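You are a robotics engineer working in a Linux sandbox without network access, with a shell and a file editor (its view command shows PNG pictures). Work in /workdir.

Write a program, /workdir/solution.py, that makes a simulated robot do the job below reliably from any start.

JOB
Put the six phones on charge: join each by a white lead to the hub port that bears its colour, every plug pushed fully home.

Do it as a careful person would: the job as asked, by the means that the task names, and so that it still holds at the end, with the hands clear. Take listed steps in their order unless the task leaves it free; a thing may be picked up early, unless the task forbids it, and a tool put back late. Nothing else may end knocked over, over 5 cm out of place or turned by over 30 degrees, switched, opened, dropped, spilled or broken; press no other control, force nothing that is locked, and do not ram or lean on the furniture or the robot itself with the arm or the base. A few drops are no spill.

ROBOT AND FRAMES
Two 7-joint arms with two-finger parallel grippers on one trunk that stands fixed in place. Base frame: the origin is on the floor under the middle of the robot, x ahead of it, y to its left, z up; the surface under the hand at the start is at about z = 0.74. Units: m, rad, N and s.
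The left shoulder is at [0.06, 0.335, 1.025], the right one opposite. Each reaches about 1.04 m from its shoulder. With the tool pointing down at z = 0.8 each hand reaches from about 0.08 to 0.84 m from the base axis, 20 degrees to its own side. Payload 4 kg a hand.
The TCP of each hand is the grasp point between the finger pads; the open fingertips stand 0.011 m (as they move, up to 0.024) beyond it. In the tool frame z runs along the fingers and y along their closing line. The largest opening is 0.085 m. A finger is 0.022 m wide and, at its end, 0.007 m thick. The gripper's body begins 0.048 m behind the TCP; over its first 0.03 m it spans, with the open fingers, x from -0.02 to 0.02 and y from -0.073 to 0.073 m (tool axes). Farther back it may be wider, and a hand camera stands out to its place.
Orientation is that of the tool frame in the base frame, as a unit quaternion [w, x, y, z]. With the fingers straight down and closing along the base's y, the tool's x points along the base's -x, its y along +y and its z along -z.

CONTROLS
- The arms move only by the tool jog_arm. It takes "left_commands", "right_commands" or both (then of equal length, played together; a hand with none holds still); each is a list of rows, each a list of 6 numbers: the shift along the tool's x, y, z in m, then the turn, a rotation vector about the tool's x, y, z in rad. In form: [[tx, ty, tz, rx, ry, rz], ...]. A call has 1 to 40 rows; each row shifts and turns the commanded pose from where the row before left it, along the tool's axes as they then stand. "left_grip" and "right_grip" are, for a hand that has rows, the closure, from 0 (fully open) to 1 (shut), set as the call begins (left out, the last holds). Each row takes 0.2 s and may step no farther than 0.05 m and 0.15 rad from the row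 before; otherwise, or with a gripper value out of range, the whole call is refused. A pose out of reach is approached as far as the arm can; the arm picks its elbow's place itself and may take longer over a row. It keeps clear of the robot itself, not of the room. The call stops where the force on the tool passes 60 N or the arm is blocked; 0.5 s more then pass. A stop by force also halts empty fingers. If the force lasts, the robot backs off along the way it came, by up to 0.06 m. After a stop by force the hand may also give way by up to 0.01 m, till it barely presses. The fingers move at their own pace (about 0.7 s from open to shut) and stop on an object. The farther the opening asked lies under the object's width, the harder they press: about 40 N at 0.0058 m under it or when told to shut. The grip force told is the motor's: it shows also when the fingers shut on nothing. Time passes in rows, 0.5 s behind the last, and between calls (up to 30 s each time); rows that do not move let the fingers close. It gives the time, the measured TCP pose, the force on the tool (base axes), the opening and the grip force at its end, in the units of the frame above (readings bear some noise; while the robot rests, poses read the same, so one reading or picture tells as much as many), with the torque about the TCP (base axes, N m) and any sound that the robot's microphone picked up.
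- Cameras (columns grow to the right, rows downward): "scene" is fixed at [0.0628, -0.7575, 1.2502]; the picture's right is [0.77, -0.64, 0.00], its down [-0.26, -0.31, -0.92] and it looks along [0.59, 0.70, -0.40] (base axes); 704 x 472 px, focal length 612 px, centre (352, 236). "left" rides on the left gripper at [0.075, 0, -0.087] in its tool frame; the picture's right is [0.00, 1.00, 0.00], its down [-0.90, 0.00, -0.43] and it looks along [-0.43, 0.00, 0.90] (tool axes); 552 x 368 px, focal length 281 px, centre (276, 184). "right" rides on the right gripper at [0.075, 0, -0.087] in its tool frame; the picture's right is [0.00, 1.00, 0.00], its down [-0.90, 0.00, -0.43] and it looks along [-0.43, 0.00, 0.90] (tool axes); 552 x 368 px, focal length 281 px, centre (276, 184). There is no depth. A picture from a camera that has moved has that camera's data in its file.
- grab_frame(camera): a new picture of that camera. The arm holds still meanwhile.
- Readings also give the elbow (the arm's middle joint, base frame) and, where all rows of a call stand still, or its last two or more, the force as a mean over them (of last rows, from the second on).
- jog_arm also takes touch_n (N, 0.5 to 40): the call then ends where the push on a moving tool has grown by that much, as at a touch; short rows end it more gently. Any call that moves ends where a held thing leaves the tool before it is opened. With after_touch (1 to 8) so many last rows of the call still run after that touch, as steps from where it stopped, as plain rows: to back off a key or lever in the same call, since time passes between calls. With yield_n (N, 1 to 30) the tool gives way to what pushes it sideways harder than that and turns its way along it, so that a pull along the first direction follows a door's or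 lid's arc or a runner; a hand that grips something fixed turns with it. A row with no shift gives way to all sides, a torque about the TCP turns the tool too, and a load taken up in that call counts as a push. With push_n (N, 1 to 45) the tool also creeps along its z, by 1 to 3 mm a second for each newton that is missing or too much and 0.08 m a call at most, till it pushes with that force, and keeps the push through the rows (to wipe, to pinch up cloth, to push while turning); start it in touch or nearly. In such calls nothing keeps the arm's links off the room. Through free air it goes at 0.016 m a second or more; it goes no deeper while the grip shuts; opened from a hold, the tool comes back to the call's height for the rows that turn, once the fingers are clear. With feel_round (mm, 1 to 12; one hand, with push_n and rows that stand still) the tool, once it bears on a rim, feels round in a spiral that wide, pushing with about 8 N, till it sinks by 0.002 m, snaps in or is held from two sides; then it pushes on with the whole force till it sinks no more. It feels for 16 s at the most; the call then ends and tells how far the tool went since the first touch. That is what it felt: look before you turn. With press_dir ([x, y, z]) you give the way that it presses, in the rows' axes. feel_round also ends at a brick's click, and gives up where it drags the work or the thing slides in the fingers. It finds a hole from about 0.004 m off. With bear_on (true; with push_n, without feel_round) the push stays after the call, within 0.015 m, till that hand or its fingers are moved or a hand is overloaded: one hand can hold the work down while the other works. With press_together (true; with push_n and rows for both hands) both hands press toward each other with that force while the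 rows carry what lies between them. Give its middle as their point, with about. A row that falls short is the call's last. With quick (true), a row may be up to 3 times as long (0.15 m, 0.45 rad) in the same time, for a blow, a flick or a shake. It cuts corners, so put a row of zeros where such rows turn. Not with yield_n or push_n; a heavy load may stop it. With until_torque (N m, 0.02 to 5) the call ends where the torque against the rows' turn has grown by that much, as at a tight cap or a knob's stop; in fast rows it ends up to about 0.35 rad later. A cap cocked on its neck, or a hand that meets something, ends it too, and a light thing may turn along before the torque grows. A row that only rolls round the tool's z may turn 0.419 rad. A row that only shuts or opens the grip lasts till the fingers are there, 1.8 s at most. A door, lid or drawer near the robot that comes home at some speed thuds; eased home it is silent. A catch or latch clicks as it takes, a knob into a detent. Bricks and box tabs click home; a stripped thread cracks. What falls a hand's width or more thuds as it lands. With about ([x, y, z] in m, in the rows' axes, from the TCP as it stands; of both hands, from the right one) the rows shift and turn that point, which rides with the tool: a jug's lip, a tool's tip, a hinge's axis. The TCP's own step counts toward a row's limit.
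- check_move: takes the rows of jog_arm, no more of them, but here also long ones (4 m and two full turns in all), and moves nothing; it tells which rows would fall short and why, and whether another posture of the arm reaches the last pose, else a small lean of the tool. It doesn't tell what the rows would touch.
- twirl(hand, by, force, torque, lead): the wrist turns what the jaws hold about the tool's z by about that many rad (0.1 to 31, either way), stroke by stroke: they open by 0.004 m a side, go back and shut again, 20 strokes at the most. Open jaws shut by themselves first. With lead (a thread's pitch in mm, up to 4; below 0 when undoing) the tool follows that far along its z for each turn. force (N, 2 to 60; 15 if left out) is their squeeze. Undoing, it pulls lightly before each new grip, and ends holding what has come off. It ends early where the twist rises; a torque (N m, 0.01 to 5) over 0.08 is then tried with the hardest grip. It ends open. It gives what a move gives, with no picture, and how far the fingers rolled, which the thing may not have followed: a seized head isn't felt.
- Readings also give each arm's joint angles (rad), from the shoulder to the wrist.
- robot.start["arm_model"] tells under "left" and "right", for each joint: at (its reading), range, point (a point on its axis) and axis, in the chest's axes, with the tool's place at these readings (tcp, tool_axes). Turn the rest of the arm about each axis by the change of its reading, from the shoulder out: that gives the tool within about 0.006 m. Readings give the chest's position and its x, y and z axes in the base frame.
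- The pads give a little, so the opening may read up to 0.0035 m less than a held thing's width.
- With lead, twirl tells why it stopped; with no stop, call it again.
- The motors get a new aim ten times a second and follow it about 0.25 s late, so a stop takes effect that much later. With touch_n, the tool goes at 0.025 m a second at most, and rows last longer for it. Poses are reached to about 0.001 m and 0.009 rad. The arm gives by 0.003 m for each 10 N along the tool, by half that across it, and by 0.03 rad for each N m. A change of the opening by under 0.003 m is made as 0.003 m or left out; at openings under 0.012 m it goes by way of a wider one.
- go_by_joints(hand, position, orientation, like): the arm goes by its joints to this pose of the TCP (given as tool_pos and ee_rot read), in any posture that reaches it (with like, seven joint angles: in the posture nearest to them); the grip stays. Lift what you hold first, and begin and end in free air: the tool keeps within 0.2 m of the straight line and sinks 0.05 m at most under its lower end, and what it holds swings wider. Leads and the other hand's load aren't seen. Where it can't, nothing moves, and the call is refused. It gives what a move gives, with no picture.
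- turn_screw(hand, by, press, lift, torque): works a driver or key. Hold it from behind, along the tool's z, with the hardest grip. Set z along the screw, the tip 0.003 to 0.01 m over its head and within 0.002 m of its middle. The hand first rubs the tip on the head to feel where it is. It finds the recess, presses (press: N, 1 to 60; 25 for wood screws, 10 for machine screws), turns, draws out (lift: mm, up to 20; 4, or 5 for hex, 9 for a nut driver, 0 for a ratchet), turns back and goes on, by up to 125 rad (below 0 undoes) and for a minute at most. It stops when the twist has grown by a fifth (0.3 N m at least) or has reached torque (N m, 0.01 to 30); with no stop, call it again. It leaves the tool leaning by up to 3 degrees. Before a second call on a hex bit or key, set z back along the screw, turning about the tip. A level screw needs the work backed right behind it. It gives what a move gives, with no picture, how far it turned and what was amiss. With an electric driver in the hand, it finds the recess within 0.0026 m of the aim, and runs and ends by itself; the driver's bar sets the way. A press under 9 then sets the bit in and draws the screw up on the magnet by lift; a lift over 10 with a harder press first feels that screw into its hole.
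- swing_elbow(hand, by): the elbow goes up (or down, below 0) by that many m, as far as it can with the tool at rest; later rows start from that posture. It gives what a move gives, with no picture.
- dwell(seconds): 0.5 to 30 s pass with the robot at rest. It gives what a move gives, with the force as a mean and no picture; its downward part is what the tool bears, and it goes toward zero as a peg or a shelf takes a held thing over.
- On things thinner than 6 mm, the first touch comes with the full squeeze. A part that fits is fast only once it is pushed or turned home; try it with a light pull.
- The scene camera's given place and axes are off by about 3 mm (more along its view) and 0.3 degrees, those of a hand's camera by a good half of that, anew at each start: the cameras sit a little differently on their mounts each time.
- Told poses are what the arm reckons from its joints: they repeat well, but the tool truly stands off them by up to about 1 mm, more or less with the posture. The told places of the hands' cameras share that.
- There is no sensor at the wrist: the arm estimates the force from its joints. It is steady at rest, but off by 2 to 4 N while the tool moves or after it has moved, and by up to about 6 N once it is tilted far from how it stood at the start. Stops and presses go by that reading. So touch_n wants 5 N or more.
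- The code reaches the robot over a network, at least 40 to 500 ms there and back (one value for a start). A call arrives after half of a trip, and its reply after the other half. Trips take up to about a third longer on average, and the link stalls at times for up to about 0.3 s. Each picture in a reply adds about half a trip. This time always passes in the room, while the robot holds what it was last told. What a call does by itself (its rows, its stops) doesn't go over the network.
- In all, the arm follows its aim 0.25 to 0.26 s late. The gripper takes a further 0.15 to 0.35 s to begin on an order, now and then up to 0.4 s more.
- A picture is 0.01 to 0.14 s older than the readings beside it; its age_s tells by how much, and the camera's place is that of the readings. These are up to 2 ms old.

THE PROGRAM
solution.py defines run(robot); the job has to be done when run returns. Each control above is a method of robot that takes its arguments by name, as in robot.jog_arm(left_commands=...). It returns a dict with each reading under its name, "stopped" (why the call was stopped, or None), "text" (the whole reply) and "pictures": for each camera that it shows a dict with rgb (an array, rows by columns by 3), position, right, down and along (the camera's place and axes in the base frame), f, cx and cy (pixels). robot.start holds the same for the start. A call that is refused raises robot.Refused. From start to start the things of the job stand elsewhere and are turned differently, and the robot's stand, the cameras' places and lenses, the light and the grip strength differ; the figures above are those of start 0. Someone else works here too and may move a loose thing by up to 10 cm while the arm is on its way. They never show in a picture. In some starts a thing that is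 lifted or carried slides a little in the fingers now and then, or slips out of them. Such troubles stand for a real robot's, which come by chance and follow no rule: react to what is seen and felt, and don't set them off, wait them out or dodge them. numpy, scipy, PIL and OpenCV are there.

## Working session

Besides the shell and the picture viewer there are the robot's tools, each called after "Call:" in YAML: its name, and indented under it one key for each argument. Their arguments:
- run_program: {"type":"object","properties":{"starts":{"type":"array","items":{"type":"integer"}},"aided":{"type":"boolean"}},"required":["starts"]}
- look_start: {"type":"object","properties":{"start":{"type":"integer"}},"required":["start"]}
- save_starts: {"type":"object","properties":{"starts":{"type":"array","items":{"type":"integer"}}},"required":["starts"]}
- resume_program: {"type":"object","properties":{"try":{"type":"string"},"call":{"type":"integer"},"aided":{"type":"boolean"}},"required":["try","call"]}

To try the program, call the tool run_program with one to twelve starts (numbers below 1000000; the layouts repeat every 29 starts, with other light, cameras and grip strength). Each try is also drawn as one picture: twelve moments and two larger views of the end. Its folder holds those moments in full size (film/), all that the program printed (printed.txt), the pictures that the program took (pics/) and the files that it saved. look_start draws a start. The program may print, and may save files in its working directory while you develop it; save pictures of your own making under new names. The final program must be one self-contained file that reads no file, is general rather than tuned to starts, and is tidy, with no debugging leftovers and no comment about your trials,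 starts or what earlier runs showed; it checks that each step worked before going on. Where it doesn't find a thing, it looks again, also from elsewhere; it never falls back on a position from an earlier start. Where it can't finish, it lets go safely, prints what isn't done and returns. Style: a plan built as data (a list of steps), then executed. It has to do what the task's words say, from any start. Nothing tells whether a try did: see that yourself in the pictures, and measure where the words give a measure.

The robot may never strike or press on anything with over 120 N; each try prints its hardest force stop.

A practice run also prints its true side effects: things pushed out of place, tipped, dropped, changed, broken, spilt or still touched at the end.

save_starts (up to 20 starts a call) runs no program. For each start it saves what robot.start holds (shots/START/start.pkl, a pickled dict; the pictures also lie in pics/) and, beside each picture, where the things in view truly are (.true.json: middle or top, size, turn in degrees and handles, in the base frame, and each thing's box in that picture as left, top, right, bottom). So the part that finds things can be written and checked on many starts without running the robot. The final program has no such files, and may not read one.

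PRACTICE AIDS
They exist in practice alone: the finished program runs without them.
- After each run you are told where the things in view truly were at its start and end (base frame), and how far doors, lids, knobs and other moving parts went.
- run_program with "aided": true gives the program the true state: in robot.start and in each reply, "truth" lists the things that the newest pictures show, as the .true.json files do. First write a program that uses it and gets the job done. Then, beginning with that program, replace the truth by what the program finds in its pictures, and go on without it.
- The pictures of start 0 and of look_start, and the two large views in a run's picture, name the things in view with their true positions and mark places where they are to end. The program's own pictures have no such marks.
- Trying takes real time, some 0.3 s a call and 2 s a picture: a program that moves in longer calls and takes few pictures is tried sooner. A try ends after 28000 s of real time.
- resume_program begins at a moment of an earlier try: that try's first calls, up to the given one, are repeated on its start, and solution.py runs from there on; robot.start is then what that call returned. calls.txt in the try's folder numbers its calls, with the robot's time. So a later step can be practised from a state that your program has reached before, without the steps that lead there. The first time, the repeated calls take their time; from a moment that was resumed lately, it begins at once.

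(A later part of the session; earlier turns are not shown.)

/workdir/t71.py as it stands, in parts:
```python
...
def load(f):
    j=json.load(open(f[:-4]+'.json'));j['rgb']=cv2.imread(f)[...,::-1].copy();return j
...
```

View /workdir/v/end0.png

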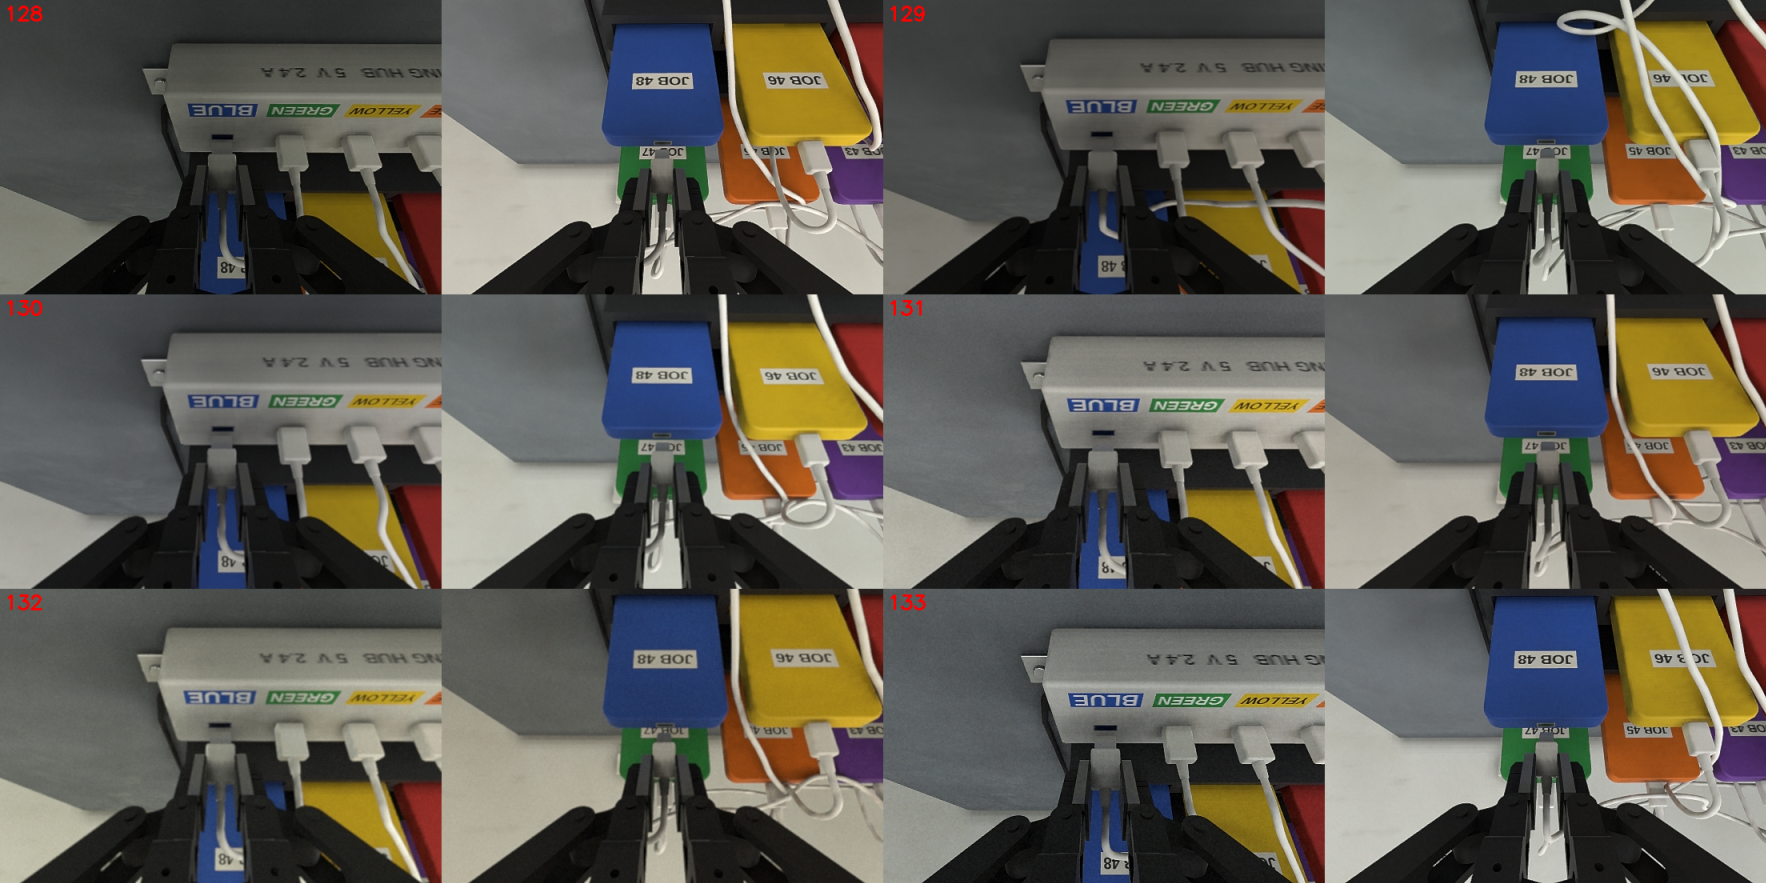

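View /workdir/v/end1.png

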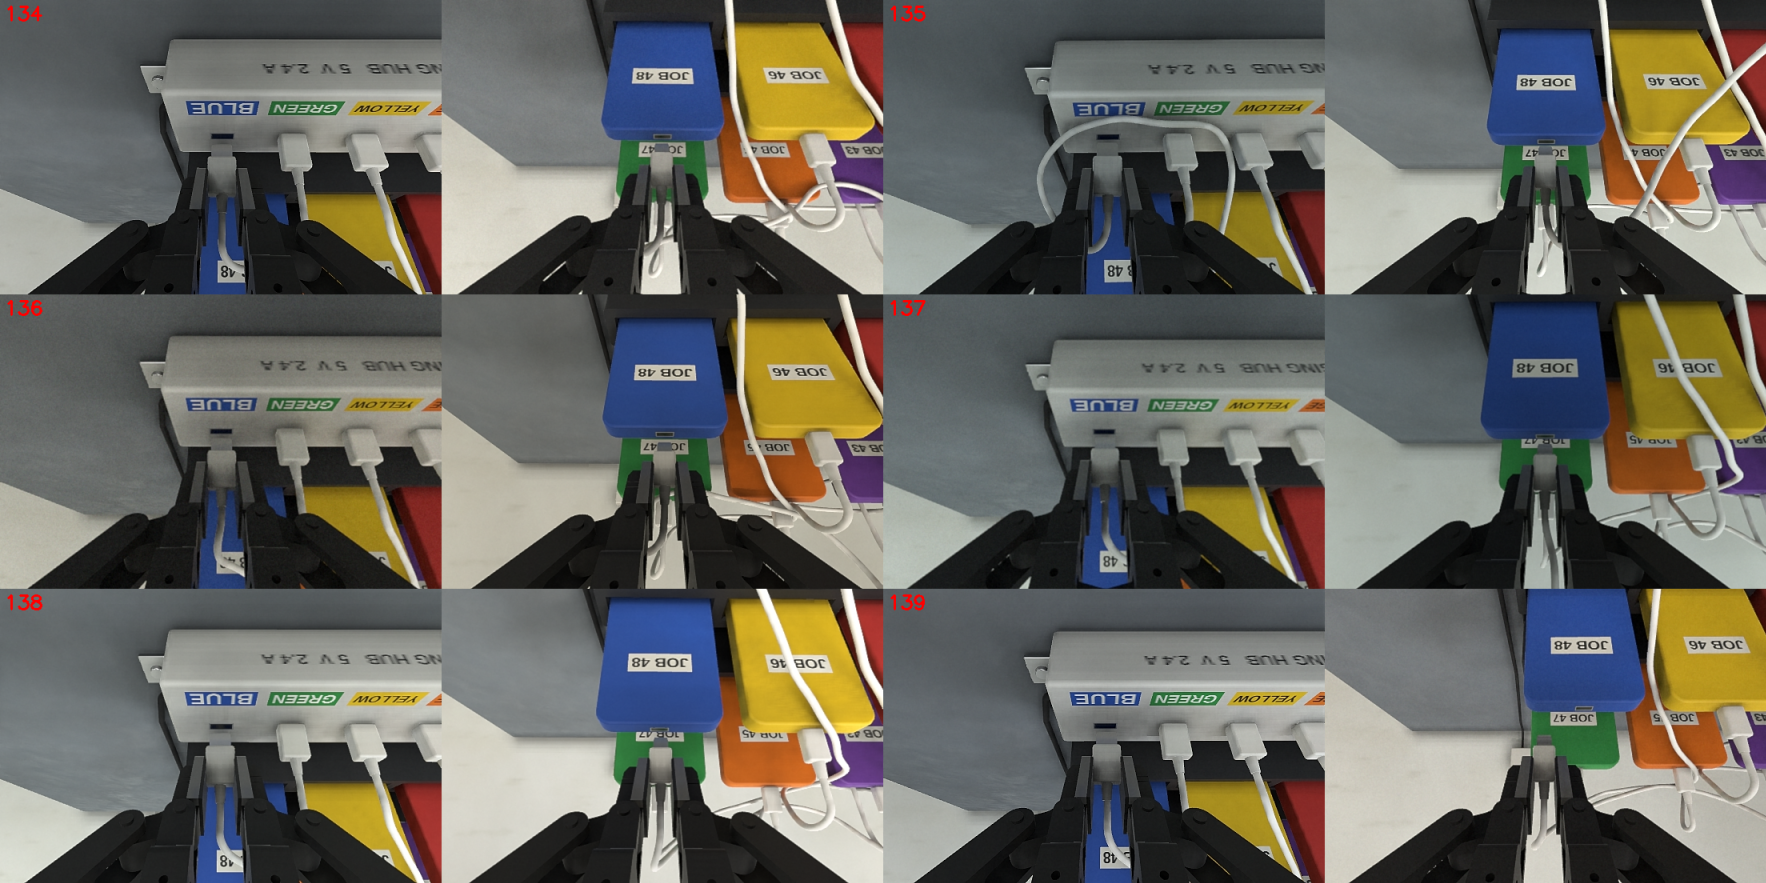

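```bash
cd /workdir && python3 - <<'E'
import cv2,glob,numpy as np
T=[]
for s in range(128,140):
    f=sorted(glob.glob(f'runs/035_start{s}/film/*.png'))[-1];im=cv2.imread(f);im=cv2.resize(im,(528,354),interpolation=cv2.INTER_AREA);cv2.putText(im,str(s),(5,25),0,.8,(0,0,255),2);T.append(im)
cv2.imwrite('v/end2.png',np.vstack([np.hstack(T[3*r:3*r+3]) for r in range(4)]))
E
```

```text
(no output)
```

View /workdir/v/end2.png

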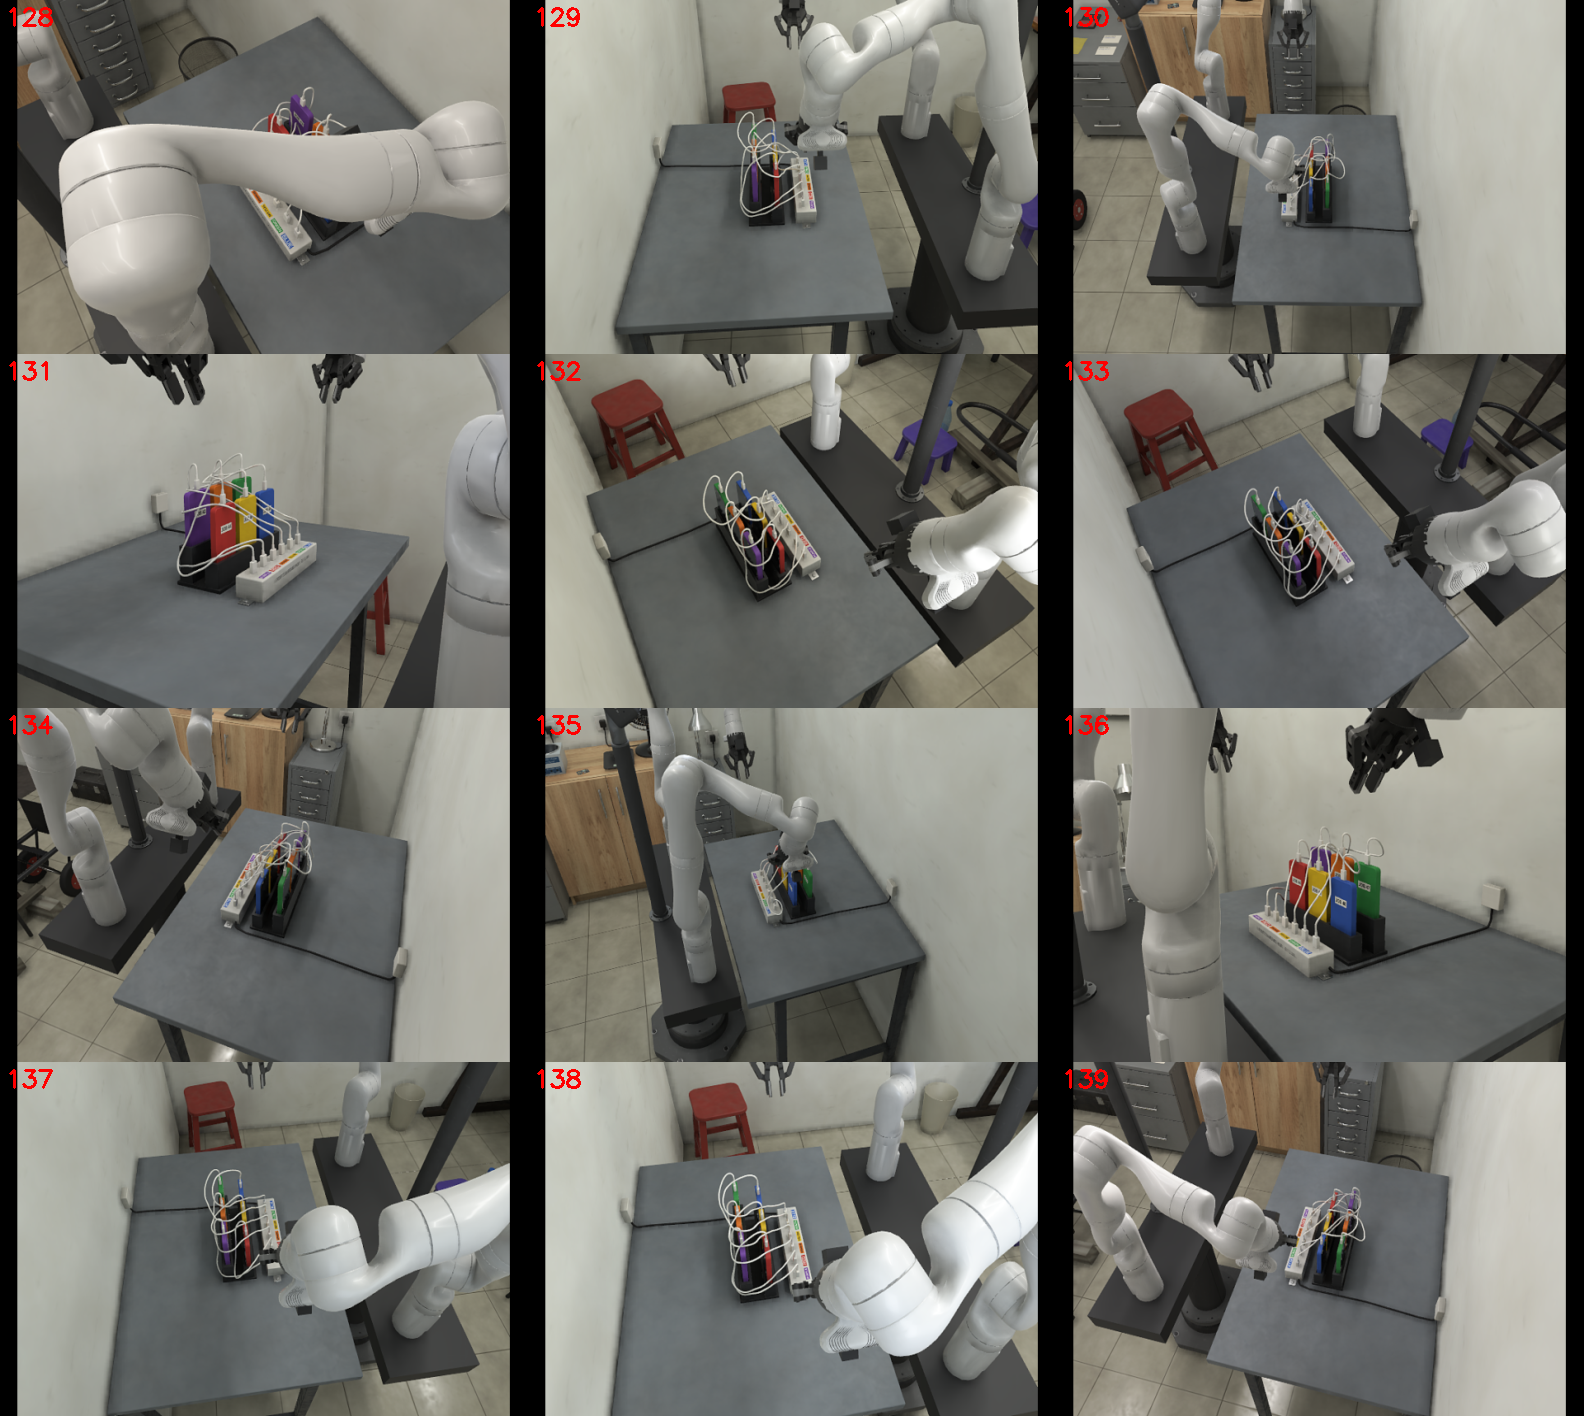

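```bash
cd /workdir && python3 - <<'E'
import json,glob,os,cv2,numpy as np
def crops(s,p,n=4):
    fs=sorted(glob.glob(f'runs/035_start{s}/pics/*.png'),key=lambda f:int(os.path.basename(f).split('_')[0]));out=[]
    for f in fs[::-1]:
        if not os.path.exists(f[:-4]+'.json'): continue
        j=json.load(open(f[:-4]+'.json'));d=np.array(p)-j['position'];z=d@j['along']
        if not .03<z<.3: continue
        u,v=int(j['cx']+j['f']*(d@j['right'])/z),int(j['cy']+j['f']*(d@j['down'])/z)
        if 35<u<517 and 35<v<300:
            c=cv2.resize(cv2.imread(f)[v-35:v+35,u-35:u+35],(240,240),interpolation=cv2.INTER_CUBIC);cv2.putText(c,f'{s} {os.path.basename(f)[:-4]}',(3,15),0,.5,(0,0,255),1);out.append(c)
        if len(out)==n:break
    return np.hstack(out+[np.zeros((240,240,3),np.uint8)]*(n-len(out)))
cv2.imwrite('v/end3.png',np.vstack([crops(138,(.562,-.138,.922),6),crops(129,(.5225,.063,.785),6)]))
E
```

```text
(no output)
```

View /workdir/v/end3.png

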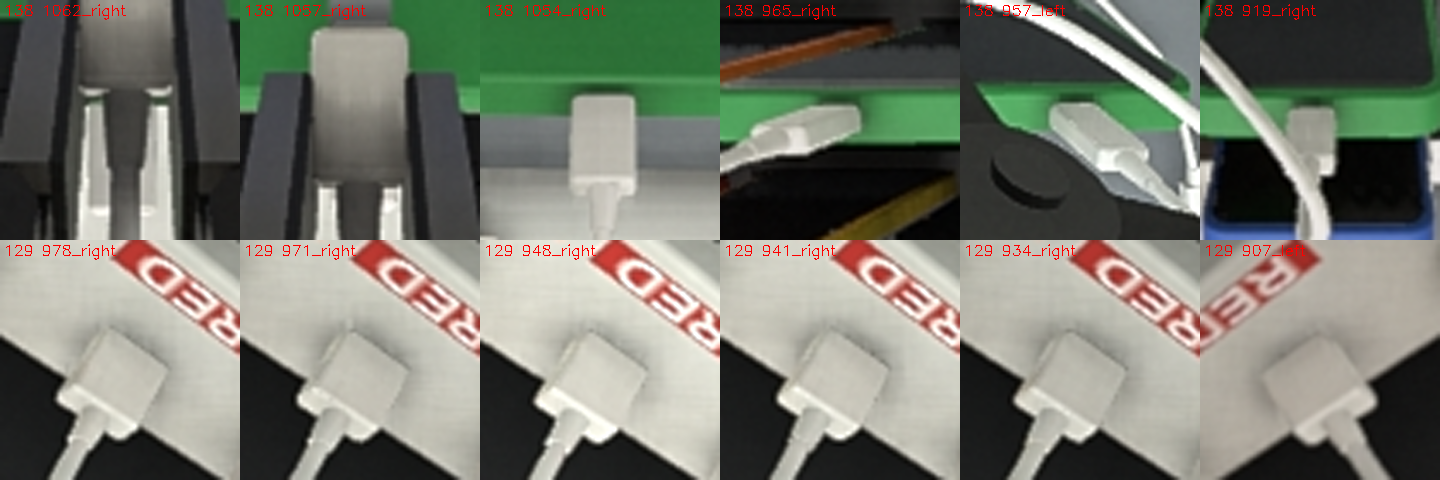

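```bash
cd /workdir && cmp solution.py runs/035_start139/solution.py && echo identical && grep -c "DEV\|truth\|pickle\|[^_]open(" solution.py; cat runs/035_start1*/printed.txt | sed 's/^port [0-9]: [^:]*: //' | cut -c1-40 | sort | uniq -c; grep -l slipped runs/035_start1*/printed.txt | wc -l
```

```text
identical
0
     12 All six phones are on charge.
      1 go_by_joints was refused: it found no wa
      2 the fingers could not get round the plug
      2 the fingers missed the hanging plug
      5 the plug slipped out of the left hand
      5 the plug slipped out of the right hand
      5 the plug was not seen to hang handily
      1 the right arm has no safe way to [ 0.137
5
```

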